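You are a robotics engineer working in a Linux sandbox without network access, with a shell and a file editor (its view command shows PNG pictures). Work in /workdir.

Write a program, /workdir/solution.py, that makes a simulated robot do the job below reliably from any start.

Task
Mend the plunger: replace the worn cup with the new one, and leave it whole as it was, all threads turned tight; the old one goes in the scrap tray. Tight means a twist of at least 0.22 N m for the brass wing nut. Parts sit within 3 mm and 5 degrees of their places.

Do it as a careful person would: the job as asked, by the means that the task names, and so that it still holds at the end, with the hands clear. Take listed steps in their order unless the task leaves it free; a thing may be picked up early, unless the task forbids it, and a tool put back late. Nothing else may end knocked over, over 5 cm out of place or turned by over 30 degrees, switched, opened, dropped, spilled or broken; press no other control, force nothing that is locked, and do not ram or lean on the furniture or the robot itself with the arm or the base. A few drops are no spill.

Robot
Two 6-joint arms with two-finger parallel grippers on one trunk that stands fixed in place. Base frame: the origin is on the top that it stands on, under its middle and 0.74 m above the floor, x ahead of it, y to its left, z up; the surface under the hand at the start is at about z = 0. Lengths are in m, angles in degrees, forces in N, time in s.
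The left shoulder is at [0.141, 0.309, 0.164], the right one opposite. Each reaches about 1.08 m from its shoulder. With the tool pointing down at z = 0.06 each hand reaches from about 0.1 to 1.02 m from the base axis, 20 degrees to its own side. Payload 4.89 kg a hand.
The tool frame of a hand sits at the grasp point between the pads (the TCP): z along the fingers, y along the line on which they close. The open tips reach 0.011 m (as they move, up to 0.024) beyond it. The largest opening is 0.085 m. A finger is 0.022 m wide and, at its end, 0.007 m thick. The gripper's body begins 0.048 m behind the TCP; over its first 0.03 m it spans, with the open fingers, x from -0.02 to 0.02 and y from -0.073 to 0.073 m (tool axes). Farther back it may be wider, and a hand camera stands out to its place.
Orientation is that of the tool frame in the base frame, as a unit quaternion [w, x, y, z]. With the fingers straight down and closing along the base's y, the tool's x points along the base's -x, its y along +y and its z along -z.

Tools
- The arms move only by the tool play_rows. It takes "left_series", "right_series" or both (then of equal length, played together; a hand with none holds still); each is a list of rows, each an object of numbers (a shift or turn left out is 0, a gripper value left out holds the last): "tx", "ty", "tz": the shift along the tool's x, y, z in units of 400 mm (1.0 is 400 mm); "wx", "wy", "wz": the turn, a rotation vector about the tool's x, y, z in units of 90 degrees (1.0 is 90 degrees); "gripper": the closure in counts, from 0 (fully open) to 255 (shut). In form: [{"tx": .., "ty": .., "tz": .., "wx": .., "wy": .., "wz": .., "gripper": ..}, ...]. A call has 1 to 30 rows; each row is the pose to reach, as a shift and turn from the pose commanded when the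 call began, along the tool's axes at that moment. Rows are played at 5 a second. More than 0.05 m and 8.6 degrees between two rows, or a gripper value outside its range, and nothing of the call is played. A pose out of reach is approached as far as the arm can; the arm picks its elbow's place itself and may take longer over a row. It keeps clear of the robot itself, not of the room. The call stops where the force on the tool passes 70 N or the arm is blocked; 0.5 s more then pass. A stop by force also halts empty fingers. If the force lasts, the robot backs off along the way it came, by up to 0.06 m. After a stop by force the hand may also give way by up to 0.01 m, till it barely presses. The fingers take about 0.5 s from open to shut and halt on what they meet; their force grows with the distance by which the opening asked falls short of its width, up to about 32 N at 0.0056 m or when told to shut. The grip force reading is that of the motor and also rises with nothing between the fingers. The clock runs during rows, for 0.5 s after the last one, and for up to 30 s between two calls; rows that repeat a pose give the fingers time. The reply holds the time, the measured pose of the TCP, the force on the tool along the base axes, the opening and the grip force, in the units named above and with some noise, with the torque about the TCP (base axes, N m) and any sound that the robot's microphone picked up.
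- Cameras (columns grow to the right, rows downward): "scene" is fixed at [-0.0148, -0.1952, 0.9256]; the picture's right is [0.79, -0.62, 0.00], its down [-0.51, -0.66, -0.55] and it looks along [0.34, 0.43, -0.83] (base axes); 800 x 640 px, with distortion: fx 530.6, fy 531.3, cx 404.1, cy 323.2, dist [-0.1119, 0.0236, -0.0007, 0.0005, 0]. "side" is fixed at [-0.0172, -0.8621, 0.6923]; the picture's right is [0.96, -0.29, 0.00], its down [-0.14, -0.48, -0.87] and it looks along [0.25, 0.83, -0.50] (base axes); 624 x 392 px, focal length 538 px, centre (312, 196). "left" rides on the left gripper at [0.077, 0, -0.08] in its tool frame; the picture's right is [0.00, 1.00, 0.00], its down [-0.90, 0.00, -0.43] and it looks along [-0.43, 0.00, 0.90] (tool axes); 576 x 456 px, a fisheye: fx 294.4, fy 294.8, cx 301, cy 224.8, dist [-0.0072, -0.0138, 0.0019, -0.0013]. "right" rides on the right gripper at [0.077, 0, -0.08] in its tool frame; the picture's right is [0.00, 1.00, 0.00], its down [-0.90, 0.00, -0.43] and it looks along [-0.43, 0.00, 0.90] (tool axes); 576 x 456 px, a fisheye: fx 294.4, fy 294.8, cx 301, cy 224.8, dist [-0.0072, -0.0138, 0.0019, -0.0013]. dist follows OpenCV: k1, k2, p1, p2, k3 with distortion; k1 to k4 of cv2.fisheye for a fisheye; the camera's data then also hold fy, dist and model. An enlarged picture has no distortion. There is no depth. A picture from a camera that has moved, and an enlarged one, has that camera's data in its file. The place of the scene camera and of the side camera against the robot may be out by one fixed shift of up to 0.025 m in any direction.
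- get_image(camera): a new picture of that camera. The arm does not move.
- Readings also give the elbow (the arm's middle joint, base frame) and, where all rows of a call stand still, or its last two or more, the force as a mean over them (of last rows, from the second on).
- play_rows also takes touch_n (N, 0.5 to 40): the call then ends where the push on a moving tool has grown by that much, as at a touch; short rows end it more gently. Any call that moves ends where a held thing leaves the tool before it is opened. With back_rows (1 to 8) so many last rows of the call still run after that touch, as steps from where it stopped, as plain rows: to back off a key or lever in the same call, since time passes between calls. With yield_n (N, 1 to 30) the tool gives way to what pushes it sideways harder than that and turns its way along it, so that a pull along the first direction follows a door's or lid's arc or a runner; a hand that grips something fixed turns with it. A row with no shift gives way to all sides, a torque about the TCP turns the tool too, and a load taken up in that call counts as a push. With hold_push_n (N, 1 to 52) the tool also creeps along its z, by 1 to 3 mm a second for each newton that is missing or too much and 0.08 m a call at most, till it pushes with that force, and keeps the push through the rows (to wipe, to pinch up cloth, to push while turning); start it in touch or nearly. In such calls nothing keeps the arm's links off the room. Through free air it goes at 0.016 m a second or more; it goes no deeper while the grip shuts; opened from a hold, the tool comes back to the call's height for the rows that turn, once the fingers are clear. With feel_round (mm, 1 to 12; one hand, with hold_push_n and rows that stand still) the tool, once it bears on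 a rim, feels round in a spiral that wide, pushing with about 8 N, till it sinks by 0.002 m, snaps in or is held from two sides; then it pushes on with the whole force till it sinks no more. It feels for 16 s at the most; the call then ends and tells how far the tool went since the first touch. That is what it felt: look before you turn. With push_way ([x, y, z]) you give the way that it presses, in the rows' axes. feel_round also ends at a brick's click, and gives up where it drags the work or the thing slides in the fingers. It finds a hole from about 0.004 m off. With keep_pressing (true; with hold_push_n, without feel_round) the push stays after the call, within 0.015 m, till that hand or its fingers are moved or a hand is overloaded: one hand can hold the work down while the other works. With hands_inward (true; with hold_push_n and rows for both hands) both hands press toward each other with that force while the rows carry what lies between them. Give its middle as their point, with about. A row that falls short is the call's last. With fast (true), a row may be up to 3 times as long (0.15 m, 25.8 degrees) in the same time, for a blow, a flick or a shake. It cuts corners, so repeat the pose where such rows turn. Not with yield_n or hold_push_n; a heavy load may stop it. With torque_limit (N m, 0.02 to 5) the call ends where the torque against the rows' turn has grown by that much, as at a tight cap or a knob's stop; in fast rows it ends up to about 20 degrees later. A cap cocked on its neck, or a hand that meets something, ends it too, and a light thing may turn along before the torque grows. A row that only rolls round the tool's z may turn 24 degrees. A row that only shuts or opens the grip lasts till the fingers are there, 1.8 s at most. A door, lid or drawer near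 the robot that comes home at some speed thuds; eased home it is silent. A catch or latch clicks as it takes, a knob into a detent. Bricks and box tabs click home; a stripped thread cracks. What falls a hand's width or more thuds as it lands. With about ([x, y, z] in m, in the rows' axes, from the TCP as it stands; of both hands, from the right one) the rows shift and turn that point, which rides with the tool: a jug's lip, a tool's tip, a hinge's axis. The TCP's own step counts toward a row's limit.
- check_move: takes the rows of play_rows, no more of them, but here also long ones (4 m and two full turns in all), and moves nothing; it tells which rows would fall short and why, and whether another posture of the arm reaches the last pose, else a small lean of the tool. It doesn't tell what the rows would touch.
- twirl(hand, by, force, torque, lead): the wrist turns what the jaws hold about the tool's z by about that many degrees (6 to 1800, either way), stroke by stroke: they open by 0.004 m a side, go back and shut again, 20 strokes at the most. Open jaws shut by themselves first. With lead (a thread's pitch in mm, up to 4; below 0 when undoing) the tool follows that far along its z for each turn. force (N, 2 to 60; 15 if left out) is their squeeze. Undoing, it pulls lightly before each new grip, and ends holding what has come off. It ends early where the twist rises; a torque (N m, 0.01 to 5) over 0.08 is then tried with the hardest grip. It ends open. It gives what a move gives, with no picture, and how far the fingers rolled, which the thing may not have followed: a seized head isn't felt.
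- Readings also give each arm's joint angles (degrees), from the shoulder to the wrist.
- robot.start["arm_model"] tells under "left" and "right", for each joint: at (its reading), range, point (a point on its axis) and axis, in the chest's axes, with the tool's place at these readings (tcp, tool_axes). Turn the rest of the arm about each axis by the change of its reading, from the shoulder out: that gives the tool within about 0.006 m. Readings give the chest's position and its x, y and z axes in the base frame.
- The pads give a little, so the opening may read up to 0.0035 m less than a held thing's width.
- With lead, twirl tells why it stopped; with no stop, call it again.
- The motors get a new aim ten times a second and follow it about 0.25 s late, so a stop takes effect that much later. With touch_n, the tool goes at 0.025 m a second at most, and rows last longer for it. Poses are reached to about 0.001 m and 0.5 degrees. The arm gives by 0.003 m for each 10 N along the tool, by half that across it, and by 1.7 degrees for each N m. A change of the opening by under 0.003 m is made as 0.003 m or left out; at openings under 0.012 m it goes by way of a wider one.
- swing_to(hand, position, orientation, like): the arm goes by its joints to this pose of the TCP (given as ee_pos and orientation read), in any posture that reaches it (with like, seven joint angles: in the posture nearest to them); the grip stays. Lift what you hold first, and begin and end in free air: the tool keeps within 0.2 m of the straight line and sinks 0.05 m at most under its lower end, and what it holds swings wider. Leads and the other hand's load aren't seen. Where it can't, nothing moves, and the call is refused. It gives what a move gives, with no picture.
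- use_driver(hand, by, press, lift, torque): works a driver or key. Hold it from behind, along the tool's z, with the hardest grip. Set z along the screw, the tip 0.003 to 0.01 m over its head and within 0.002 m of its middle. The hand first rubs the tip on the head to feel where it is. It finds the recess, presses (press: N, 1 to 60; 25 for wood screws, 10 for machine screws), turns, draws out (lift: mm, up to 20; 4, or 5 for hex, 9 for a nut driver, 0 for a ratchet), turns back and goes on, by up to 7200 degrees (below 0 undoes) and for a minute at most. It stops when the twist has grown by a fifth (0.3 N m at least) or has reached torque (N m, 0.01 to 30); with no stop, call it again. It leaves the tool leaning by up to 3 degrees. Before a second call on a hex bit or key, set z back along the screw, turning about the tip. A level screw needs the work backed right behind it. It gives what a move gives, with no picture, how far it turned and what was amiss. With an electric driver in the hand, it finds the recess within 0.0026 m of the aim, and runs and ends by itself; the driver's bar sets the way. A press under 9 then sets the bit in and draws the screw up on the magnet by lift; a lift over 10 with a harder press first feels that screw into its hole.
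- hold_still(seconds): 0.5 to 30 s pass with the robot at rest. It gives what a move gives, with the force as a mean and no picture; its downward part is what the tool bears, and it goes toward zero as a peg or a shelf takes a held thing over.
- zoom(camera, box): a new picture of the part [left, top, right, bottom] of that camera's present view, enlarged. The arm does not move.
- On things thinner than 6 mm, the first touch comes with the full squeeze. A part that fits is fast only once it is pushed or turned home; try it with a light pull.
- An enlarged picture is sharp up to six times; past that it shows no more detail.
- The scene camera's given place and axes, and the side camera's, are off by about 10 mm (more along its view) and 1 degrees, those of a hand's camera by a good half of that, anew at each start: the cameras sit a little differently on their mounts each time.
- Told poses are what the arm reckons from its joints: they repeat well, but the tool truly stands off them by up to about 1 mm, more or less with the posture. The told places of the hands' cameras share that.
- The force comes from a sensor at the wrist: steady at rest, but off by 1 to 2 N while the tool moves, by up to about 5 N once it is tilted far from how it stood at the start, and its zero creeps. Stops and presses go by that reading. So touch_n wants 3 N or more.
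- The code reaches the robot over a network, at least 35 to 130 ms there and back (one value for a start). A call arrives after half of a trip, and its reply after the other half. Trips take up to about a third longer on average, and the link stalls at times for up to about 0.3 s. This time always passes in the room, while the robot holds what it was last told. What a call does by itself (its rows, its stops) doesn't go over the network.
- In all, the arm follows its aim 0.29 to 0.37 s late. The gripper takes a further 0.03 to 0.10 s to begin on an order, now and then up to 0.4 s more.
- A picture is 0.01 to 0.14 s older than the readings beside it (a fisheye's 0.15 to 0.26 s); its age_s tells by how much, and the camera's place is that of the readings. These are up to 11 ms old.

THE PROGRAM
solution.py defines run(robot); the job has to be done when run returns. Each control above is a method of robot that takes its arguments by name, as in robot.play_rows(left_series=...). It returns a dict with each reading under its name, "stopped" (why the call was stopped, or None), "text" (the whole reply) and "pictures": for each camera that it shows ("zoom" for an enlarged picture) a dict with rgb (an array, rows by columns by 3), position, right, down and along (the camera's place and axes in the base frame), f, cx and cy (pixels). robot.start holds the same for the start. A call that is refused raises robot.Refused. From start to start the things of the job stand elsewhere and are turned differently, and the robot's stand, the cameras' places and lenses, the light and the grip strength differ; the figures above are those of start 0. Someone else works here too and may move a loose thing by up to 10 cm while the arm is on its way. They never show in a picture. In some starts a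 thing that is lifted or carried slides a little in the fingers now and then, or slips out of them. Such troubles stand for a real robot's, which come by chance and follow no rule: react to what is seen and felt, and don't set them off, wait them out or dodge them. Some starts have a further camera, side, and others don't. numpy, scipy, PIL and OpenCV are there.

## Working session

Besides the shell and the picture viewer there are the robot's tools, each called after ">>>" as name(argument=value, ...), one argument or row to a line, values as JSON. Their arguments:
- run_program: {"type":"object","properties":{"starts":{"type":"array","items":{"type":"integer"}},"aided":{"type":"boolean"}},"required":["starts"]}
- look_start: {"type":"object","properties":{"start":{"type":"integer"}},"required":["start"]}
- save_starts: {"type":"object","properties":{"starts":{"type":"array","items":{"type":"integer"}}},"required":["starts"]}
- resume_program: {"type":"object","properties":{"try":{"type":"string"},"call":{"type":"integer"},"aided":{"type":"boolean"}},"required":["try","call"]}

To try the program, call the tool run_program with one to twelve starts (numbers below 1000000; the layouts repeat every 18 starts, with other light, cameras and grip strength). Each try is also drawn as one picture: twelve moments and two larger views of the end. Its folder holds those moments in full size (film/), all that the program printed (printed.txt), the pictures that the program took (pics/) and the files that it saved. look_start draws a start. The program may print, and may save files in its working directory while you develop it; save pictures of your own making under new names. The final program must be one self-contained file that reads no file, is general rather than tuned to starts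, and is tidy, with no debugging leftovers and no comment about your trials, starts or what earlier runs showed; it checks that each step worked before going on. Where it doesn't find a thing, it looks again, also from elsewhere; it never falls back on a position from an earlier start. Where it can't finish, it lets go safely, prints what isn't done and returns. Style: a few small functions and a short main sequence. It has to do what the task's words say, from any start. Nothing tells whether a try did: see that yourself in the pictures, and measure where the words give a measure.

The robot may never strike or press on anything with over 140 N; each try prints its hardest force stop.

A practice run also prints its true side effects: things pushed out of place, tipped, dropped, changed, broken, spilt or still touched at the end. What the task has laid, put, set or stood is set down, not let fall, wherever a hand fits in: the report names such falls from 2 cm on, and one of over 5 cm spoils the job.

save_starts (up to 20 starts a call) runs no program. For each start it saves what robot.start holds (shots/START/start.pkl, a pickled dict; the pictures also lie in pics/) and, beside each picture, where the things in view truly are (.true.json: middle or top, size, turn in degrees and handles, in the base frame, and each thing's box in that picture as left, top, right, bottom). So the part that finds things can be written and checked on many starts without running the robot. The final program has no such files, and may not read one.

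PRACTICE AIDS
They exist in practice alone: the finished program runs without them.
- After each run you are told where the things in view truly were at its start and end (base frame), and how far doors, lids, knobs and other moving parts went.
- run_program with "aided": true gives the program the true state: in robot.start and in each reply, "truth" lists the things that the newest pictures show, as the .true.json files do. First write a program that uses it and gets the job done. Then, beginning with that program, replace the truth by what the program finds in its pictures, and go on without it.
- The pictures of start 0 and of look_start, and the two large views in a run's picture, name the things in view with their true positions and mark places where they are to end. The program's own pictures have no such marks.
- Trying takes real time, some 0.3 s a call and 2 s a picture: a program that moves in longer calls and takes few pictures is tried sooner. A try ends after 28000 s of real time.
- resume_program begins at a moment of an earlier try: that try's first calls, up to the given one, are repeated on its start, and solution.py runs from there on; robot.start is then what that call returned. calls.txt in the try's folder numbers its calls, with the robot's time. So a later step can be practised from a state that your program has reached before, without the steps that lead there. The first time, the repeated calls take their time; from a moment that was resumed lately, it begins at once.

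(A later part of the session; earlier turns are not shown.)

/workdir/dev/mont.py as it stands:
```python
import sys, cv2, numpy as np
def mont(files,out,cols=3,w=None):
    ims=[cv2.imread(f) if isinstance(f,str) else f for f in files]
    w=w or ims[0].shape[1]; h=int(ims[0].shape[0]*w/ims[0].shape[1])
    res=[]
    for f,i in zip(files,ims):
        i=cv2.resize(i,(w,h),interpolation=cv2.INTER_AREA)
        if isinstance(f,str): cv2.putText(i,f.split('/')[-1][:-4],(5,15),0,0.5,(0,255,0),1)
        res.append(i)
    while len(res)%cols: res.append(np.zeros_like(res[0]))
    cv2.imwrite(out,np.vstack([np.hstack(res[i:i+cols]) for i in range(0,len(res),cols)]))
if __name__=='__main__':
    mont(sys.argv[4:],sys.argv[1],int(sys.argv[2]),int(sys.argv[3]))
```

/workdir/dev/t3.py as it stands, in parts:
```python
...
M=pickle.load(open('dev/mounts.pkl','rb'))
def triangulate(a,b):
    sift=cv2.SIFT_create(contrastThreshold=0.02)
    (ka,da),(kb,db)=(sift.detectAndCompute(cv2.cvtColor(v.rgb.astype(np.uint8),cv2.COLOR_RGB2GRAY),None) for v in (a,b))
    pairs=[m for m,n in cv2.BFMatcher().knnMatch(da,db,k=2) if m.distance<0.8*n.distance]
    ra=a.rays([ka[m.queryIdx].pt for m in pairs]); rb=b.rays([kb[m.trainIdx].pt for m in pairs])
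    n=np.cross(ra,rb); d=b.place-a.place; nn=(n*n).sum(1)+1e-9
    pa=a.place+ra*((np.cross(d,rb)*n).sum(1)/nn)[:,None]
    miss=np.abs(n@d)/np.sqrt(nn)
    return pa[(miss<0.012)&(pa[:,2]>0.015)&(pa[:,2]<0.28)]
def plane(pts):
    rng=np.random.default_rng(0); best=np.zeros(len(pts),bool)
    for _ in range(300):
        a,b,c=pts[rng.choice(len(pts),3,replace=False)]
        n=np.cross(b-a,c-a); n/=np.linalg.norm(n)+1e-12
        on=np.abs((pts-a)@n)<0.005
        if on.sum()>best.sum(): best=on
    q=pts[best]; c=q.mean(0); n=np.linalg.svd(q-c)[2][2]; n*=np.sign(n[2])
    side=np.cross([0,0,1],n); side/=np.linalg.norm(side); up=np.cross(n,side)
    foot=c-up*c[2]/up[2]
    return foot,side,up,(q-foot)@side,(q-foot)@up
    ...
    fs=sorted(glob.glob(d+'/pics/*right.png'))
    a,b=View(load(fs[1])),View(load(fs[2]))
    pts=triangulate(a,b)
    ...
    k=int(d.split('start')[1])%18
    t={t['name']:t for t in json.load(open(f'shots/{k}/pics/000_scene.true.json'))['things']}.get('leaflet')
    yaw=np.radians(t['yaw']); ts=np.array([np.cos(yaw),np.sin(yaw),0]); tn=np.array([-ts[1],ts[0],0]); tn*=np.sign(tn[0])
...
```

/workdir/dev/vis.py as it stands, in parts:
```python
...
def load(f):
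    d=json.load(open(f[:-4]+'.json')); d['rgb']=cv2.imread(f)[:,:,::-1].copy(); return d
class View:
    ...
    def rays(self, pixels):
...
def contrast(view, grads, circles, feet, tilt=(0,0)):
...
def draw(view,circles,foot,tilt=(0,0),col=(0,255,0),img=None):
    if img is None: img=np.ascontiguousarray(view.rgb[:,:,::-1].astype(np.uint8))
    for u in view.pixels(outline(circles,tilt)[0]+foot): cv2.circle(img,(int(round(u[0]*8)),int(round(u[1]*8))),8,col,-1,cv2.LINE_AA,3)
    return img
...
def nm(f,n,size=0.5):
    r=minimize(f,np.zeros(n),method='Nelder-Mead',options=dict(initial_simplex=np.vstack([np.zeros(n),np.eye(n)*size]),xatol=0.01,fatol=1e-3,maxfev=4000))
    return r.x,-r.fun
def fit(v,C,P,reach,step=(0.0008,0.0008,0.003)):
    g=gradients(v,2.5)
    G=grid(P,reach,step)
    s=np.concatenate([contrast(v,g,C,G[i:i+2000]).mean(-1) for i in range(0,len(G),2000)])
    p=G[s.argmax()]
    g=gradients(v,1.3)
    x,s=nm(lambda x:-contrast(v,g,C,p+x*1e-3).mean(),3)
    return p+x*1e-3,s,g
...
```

```bash
cd /workdir; python3 - <<'E'
s=open('dev/t3.py').read()
s=s.replace("n=np.cross(b-a,c-a); n/=np.linalg.norm(n)+1e-12\n        on=np.abs((pts-a)@n)<0.005","n=np.cross(b-a,c-a)\n        on=np.abs((pts-a)@n)<0.004*np.linalg.norm(n)")
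s=s.replace("a,b=View(load(fs[1])),View(load(fs[2]))","a,b=View(load(fs[1]),M[d]),View(load(fs[2]),M[d])").replace("miss<0.012","miss<0.004")
s=s.replace("t={t['name']:t for t in json.load(open(f'shots/{k}/pics/000_scene.true.json'))['things']}.get('leaflet')","t={t['name']:t for f in glob.glob(f'shots/{k}/pics/*.true.json') for t in json.load(open(f))['things']}.get('leaflet')")
open('dev/t3.py','w').write(s)
E
python3 dev/t3.py
```

```text
19 47 36 lean 30.2 edge err -0.0029 yaw err 1.1 span -0.203 0.212 0.028 0.298
21 74 38 lean 35.7 edge err -0.0242 yaw err 2.1 span 0.058 0.198 0.056 0.282
23 141 117 lean 29.4 edge err 0.0012 yaw err -0.5 span -0.181 0.206 0.018 0.295Traceback (most recent call last):
  File "/workdir/dev/t3.py", line 33, in <module>
    yaw=np.radians(t['yaw']); ts=np.array([np.cos(yaw),np.sin(yaw),0]); tn=np.array([-ts[1],ts[0],0]); tn*=np.sign(tn[0])
                   ~^^^^^^^
TypeError: 'NoneType' object is not subscriptable
```

View /tmp/a.png

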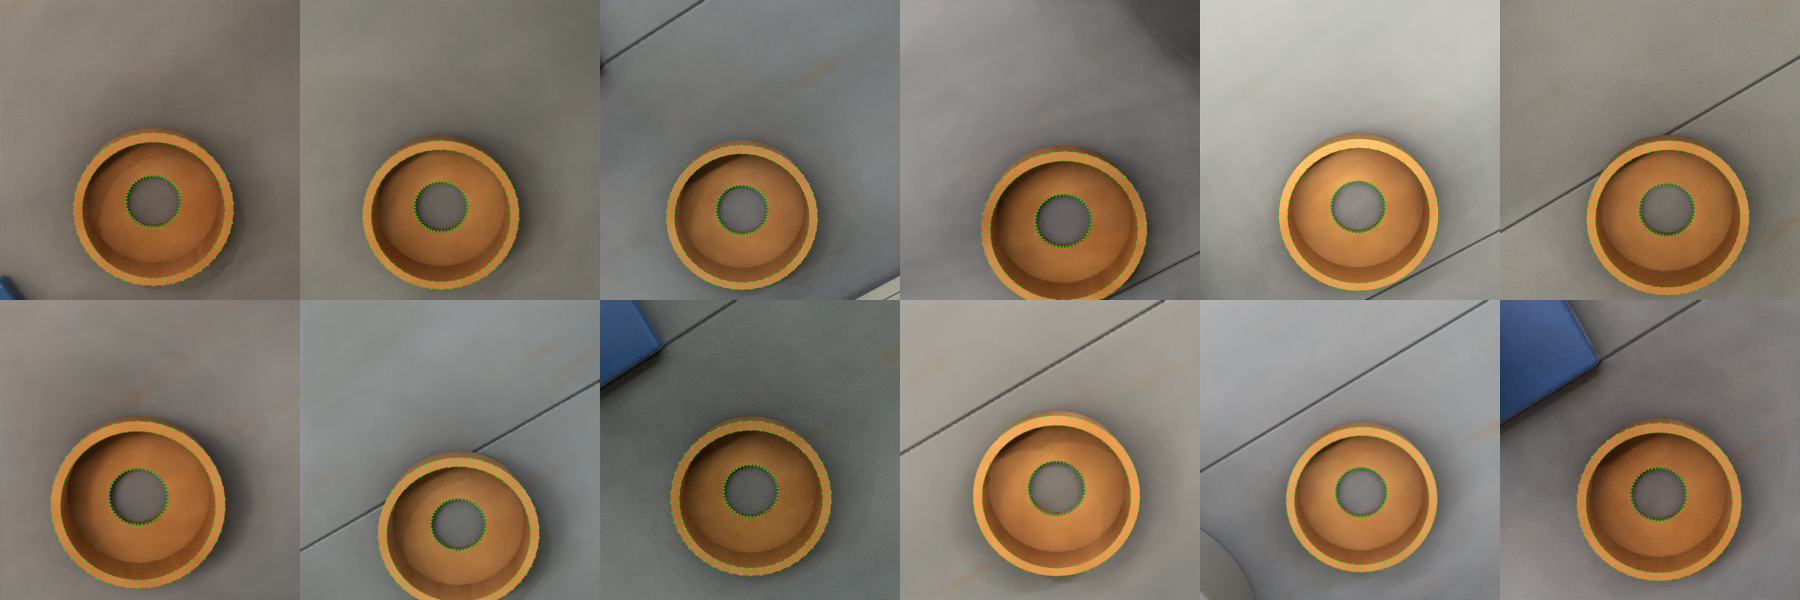

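```bash
cd /workdir; sed -i "s/.get('leaflet')/.get('leaflet',dict(yaw=-90,centre=[0,0]))/" dev/t3.py; python3 dev/t3.py
```

```text
19 47 36 lean 30.2 edge err -0.0029 yaw err 1.1 span -0.203 0.212 0.028 0.298
21 74 38 lean 35.7 edge err -0.0242 yaw err 2.1 span 0.058 0.198 0.056 0.282
23 141 117 lean 29.4 edge err 0.0012 yaw err -0.5 span -0.181 0.206 0.018 0.295
24 191 160 lean 30.8 edge err 0.3715 yaw err 7.4 span -0.311 0.095 0.023 0.307
27 91 71 lean 29.3 edge err 0.003 yaw err 0.1 span -0.017 0.191 0.018 0.296
29 128 61 lean 31.8 edge err -0.0196 yaw err -5.5 span -0.141 0.162 0.026 0.304
31 99 46 lean 30.1 edge err -0.0047 yaw err 0.3 span -0.12 0.184 0.019 0.299
32 117 63 lean 33.8 edge err -0.0301 yaw err -7.9 span -0.15 0.17 0.046 0.307
34 155 88 lean 31.0 edge err -0.0095 yaw err -0.5 span -0.206 0.102 0.018 0.303
35 183 138 lean 29.2 edge err -0.0019 yaw err -1.5 span -0.187 0.089 0.018 0.302
40 175 151 lean 30.5 edge err -0.0069 yaw err -1.1 span -0.126 0.188 0.028 0.306
54 64 35 lean 27.6 edge err 0.006 yaw err 0.4 span 0.04 0.183 0.072 0.258
```

View /tmp/a.png

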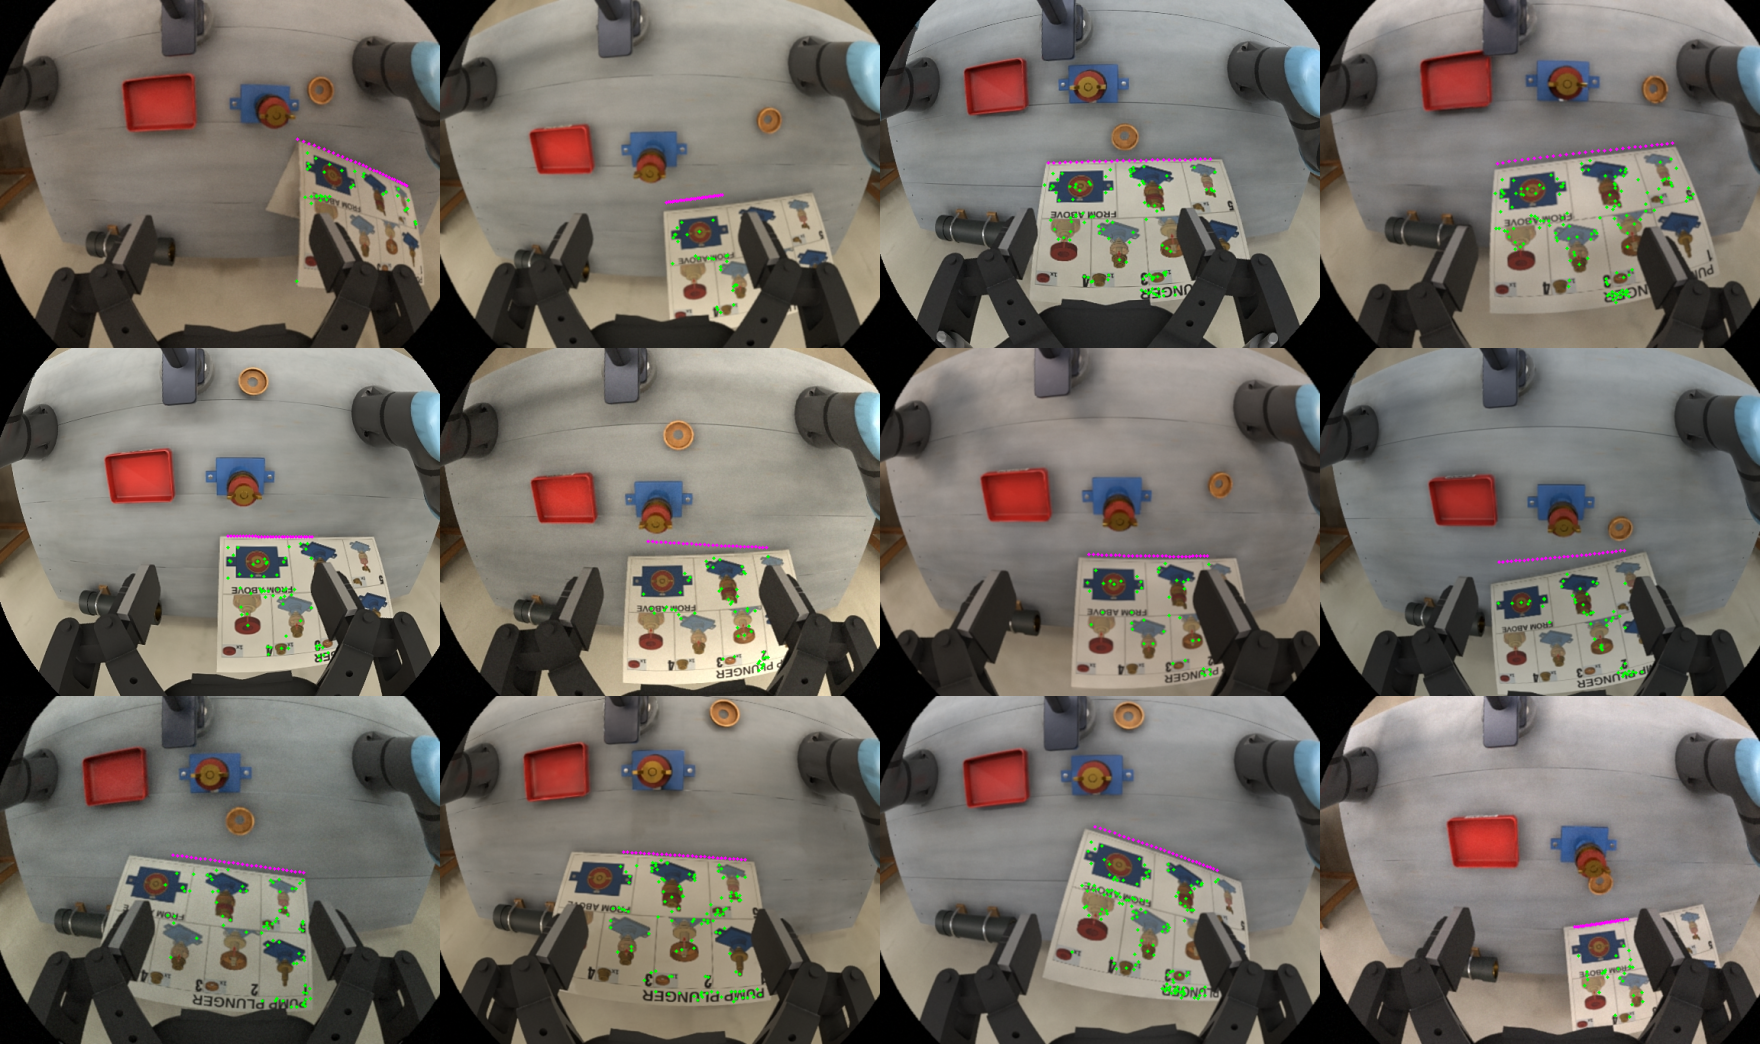

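```bash
cd /workdir; cat > dev/t4.py <<'E'
import sys,time,pickle; sys.path.insert(0,'dev')
from vis import *
from mont import mont
M=pickle.load(open('dev/mounts.pkl','rb'))
def colours(v):
    rgb=cv2.GaussianBlur(v.rgb,(0,0),0.8)+8
    lit=rgb[rgb.min(2)>60]
    rgb=rgb/np.median(lit/lit.mean(1,keepdims=True),0)
    hsv=cv2.cvtColor(rgb.astype(np.float32),cv2.COLOR_RGB2HSV)
    return (hsv[...,0]+60)%360-60,hsv[...,1],hsv[...,2]/np.median(lit)
ims=[]
fs=[sorted(glob.glob(d+'/pics/*right.png'))[1] for d in sorted(glob.glob('runs/007_start*'))]+['runs/005_start8/pics/225_right.png','runs/005_start8/pics/245_right.png','runs/005_start8/pics/241_right.png','runs/006_start8/pics/316_right.png']
for f in fs:
    v=View(load(f)); h,s,b=colours(v)
    im=(v.rgb[:,:,::-1]*0.4).astype(np.uint8)
    im[(s>0.35)&(h>-15)&(h<14)]=(0,0,255)
    im[(s>0.35)&(h>=14)&(h<32)]=(0,255,0)
    im[(s>0.35)&(h>=32)&(h<60)]=(0,255,255)
    im[(s>0.3)&(h>=195)&(h<245)]=(255,100,0)
    im[(s<0.35)&(b<0.5)]=(120,0,120)
    ims.append(im)
mont(ims,'/tmp/a.png',4,480)
E
python3 dev/t4.py
```

```text
(no output)
```

View /tmp/a.png

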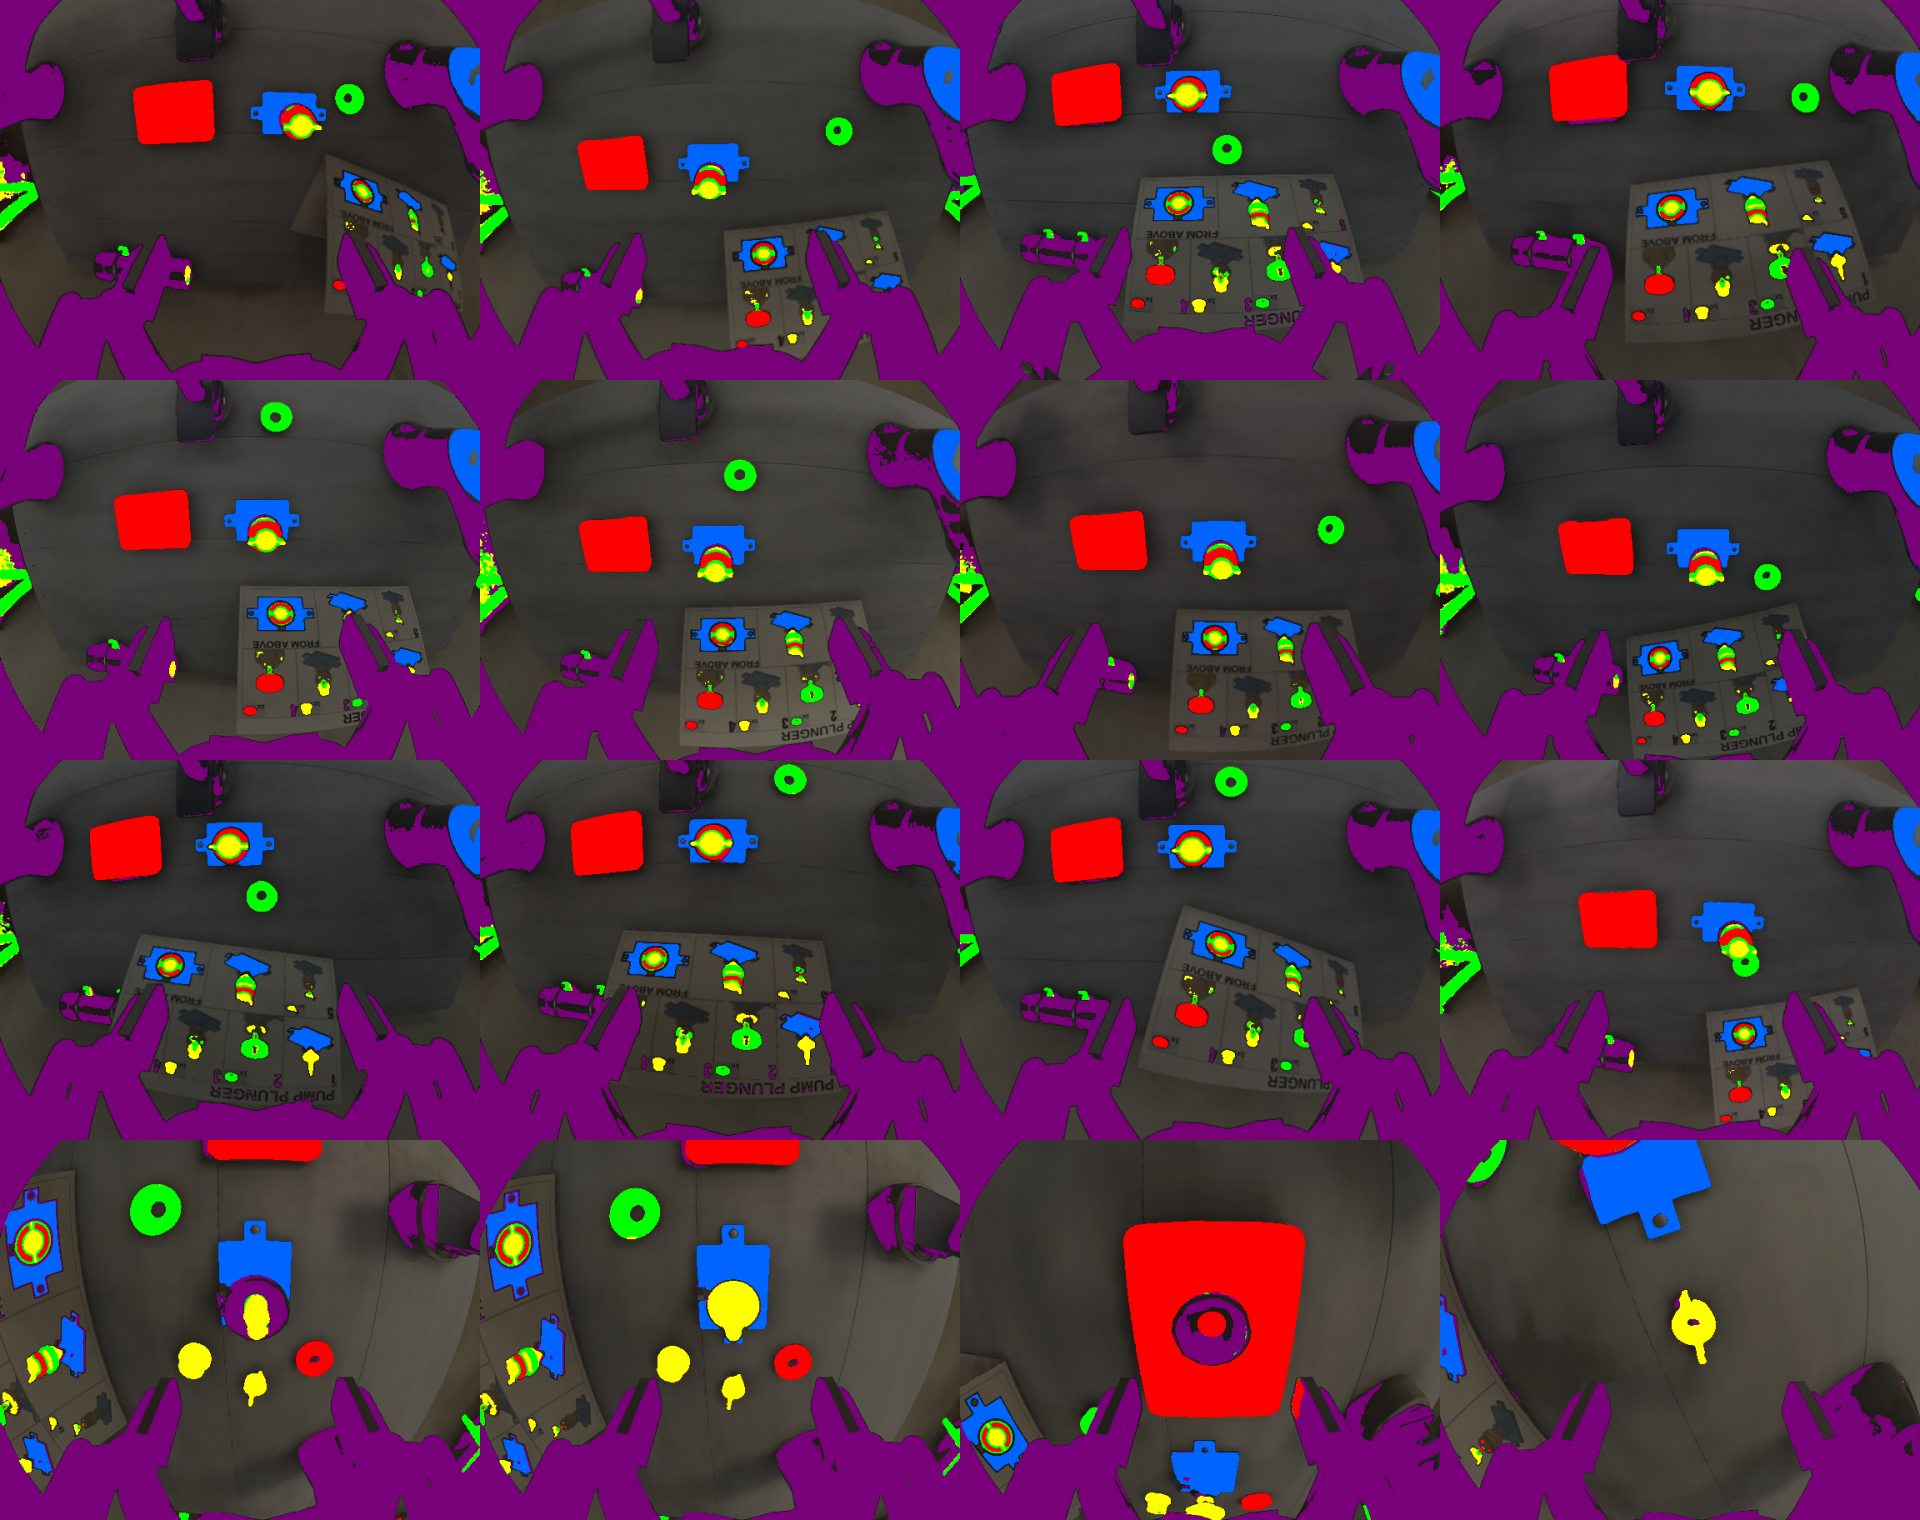

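```bash
cd /workdir; grep -n "TRUTH" runs/005_start8/printed.txt runs/006_start8/printed.txt | cut -c1-140 | tail -42; grep -n "follower\|ring\|spot\|S=" runs/005_start8/solution.py | head
```

```text
runs/005_start8/printed.txt:33:   TRUTH brass wing nut [0.22, 0.1, 0.137] 88.0 0 [0.124, 0.15]
runs/005_start8/printed.txt:35:   TRUTH brass wing nut [0.22, 0.1, 0.188] 88.0 0 [0.175, 0.201]
runs/005_start8/printed.txt:44:   TRUTH brass wing nut [0.219, 0.241, 0.013] 73.0 0 [0.0, 0.026]
runs/005_start8/printed.txt:47:   TRUTH brass wing nut [0.219, 0.241, 0.013] 73.0 0 [0.0, 0.026]
runs/005_start8/printed.txt:50:   TRUTH red valve ring [0.22, 0.1, 0.104] -90.0 0 [0.098, 0.11]
runs/005_start8/printed.txt:52:   TRUTH red valve ring [0.219, 0.1, 0.184] -90.0 0 [0.178, 0.19]
runs/005_start8/printed.txt:60:   TRUTH red valve ring [0.14, 0.2, 0.006] -90.0 0 [0.0, 0.012]
runs/005_start8/printed.txt:63:   TRUTH brass wing nut [0.219, 0.241, 0.013] 73.0 0 [0.0, 0.026]
runs/005_start8/printed.txt:67:   TRUTH brass follower [0.22, 0.1, 0.084] -90.0 0 [0.07, 0.098]
runs/005_start8/printed.txt:69:   TRUTH brass follower [0.22, 0.1, 0.176] -90.0 0 [0.162, 0.19]
runs/005_start8/printed.txt:70:   TRUTH worn cup [0.22, 0.1, 0.075] -90.0 0 [0.066, 0.083]
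runs/005_start8/printed.txt:78:   TRUTH brass follower [0.3, 0.2, 0.014] -90.0 0 [0.0, 0.028]
runs/005_start8/printed.txt:81:   TRUTH brass wing nut [0.219, 0.241, 0.013] 73.0 0 [0.0, 0.026]
runs/005_start8/printed.txt:85:   TRUTH worn cup [0.22, 0.1, 0.075] -90.0 0 [0.066, 0.083]
runs/005_start8/printed.txt:87:   TRUTH worn cup [0.221, 0.1, 0.187] -90.0 0 [0.179, 0.196]
runs/005_start8/printed.txt:95:   TRUTH worn cup [0.212, -0.115, 0.013] -90.0 0 [0.004, 0.021]
runs/005_start8/printed.txt:98:   TRUTH brass wing nut [0.219, 0.241, 0.013] 73.0 0 [0.0, 0.026]
runs/006_start8/printed.txt:3:   TRUTH new cup [0.328, 0.009, 0.009] 15.0 0 [0.0, 0.017]
runs/006_start8/printed.txt:7:   TRUTH new cup [0.35, 0.023, 0.009] 18.0 0 [0.0, 0.017]
runs/006_start8/printed.txt:14:   TRUTH new cup [0.35, 0.024, 0.009] 18.0 0 [0.0, 0.017]
runs/006_start8/printed.txt:24:   TRUTH new cup [0.35, 0.024, 0.009] 18.0 0 [0.0, 0.017]
runs/006_start8/printed.txt:29:   TRUTH brass follower [0.21, -0.117, 0.022] -83.0 0 [0.008, 0.036]
runs/006_start8/printed.txt:34:   TRUTH brass follower [0.21, -0.117, 0.022] -83.0 0 [0.008, 0.036]
runs/006_start8/printed.txt:41:   TRUTH brass follower [0.21, -0.117, 0.022] -83.0 0 [0.008, 0.036]
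runs/006_start8/printed.txt:51:   TRUTH brass follower [0.21, -0.117, 0.022] -83.0 0 [0.008, 0.036]
runs/006_start8/printed.txt:56:   TRUTH red valve ring [0.14, 0.2, 0.006] -90.0 0 [0.0, 0.012]
runs/006_start8/printed.txt:61:   TRUTH red valve ring [0.14, 0.2, 0.006] -91.0 0 [0.0, 0.012]
runs/006_start8/printed.txt:70:   TRUTH red valve ring [0.22, 0.099, 0.137] -91.0 0 [0.131, 0.144]
runs/006_start8/printed.txt:80:   TRUTH red valve ring [0.22, 0.1, 0.072] -90.0 0 [0.066, 0.078]
runs/006_start8/printed.txt:85:   TRUTH brass wing nut [0.22, 0.24, 0.013] 88.0 0 [0.0, 0.026]
runs/006_start8/printed.txt:90:   TRUTH brass wing nut [0.219, 0.24, 0.013] 95.0 0 [0.0, 0.026]
runs/006_start8/printed.txt:99:   TRUTH brass wing nut [0.22, 0.097, 0.145] 112.0 0 [0.132, 0.158]
runs/006_start8/printed.txt:115:   TRUTH brass wing nut [0.22, 0.1, 0.133] -67.0 0 [0.12, 0.146]
runs/006_start8/printed.txt:130:   TRUTH brass wing nut [0.22, 0.1, 0.132] 112.0 0 [0.119, 0.145]
runs/006_start8/printed.txt:163:   TRUTH brass wing nut [0.22, 0.1, 0.129] 112.0 0 [0.116, 0.142]
runs/006_start8/printed.txt:234:   TRUTH brass wing nut [0.22, 0.1, 0.123] 43.0 0 [0.11, 0.136]
runs/006_start8/printed.txt:297:   TRUTH brass wing nut [0.22, 0.1, 0.123] 30.0 0 [0.11, 0.136]
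92:    spots={'brass wing nut':[0.22,0.24],'red valve ring':[0.14,0.2],'brass follower':[0.30,0.2]}
94:        A.go([*spots[name],0.2]); A.go([*spots[name],zt+0.012]); A.go([*spots[name],zt-0.01],step=0.004,touch_n=3,tag='touch')
95:        A.still(); A.grip(0.075); A.go([*spots[name],0.10]); look(robot,[name]); zm(robot,215); A.go([*spots[name],0.2]); A.go([*P,0.2]); look(robot); zm(robot,205)
97:    A.go([*P,0.12],step=0.02); A.grip(0); look(robot,['red valve ring']); A.go([*P,0.2],step=0.01); look(robot,['red valve ring']); zm(robot,280)
98:    put('red valve ring',0.022)
99:    A.grip(0.06); A.go([*P,0.1085],step=0.02); A.grip(0); look(robot,['brass follower']); A.go([*P,0.2],step=0.01); look(robot,['brass follower','worn cup']); zm(robot,260)
100:    put('brass follower',0.0385)
102:    spots['worn cup']=[0.21,-0.115]
```

```bash
cd /workdir; cat > dev/t5.py <<'E'
import sys,time,pickle; sys.path.insert(0,'dev')
from vis import *
from mont import mont
ims=[]
def centre(v,uv,z):
    d=v.rays(uv); return v.place+d*(z-v.place[2])/d[2]
def go(f,uv,foot,C,free):
    v=View(load(f)); c=centre(v,np.array(uv)*576/270,foot+C[0][1]); c[2]=foot
    p,s,g=fit(v,C,c,(0.012,0.012,0.012))
    def mod(x):
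        D=[list(c) for c in C]
        for (i,j),d in zip(free,x[3:]): D[i][j]+=d*1e-3
        return D
    x,s2=nm(lambda x:-contrast(v,g,mod(x),p+x[:3]*1e-3).mean(),3+len(free))
    c=contrast(v,g,mod(x),p+x[:3]*1e-3)
    print(f[-12:],(p+x[:3]*1e-3),round(s,2),round(s2,2),(np.array(mod(x))*1000).round(2).tolist(),(c>1).reshape(len(C),-1).mean(1).round(2))
    ims.append(draw(v,mod(x),p+x[:3]*1e-3))
a='runs/005_start8/pics/'; b='runs/006_start8/pics/'
RING=[(0.025,0.012),(0.01025,0.012)]
FOL=[(0.017,0.028),(0.010,0.028),(0.0225,0.005)]
NUT=[(0.016,0.014),(0.0065,0.014)]
WORN=[(0.0285,0.017),(0.01025,0.004),(0.0255,0.017)]
go(a+'201_zoom.png',(142,147),0,RING,[(1,0)])
go(b+'296_zoom.png',(143,147),0,RING,[(1,0)])
go(a+'192_zoom.png',(146,166),0.19,RING,[(1,0)])
go(a+'186_zoom.png',(141,157),0.098,RING,[(1,0)])
go(a+'221_zoom.png',(146,165),0,FOL,[(1,0),(2,1)])
go(a+'205_zoom.png',(141,143),0.070,FOL,[(1,0),(2,1)])
go(a+'213_zoom.png',(146,200),0.16,FOL,[(1,0),(2,1)])
go(a+'181_zoom.png',(144,154),0,NUT,[(1,0)])
go(b+'317_zoom.png',(141,148),0,NUT,[(1,0)])
go(b+'327_zoom.png',(145,160),0.17,NUT,[(1,0)])
go(a+'242_zoom.png',(137,154),0.004,WORN,[(1,0),(2,0)])
go(a+'226_zoom.png',(145,135),0.066,WORN,[(1,0),(2,0)])
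mont(ims,'/tmp/a.png',4,450)
E
python3 dev/t5.py
```

```text
201_zoom.png [0.1364 0.1996 0.0058] 4.78 4.81 [[25.0, 12.0], [10.33, 12.0]] [1. 1.]
296_zoom.png [0.1367 0.1996 0.0047] 4.79 4.8 [[25.0, 12.0], [10.32, 12.0]] [1. 1.]
192_zoom.png [0.216  0.0993 0.1834] 3.26 3.26 [[25.0, 12.0], [10.25, 12.0]] [0.9  0.92]
186_zoom.png [0.2166 0.099  0.1034] 4.22 4.23 [[25.0, 12.0], [10.29, 12.0]] [0.94 0.81]
221_zoom.png [0.2963 0.1999 0.0061] 3.35 3.72 [[17.0, 28.0], [10.25, 28.0], [22.5, 6.6]] [0.92 1.   0.75]
205_zoom.png [0.2172 0.0989 0.076 ] 2.84 3.2 [[17.0, 28.0], [10.25, 28.0], [22.5, 6.47]] [0.85 0.65 0.69]
213_zoom.png [0.2166 0.0999 0.167 ] 2.1 2.64 [[17.0, 28.0], [10.22, 28.0], [22.5, 6.59]] [0.81 0.94 0.44]
181_zoom.png [0.2157 0.2411 0.0056] 4.06 4.08 [[16.0, 14.0], [6.49, 14.0]] [0.9 1. ]
317_zoom.png [0.2165 0.2404 0.0043] 3.66 3.69 [[16.0, 14.0], [6.54, 14.0]] [0.88 0.98]
327_zoom.png [0.2186 0.0597 0.1823] 0.41 0.41 [[16.0, 14.0], [6.5, 14.0]] [0.06 0.35]
242_zoom.png [ 0.2086 -0.1152  0.0097] 3.05 3.09 [[28.5, 17.0], [10.35, 4.0], [25.43, 17.0]] [0.83 0.98 0.92]
226_zoom.png [0.216  0.0989 0.0708] 2.45 2.47 [[28.5, 17.0], [10.4, 4.0], [25.44, 17.0]] [0.9  0.56 0.92]
```

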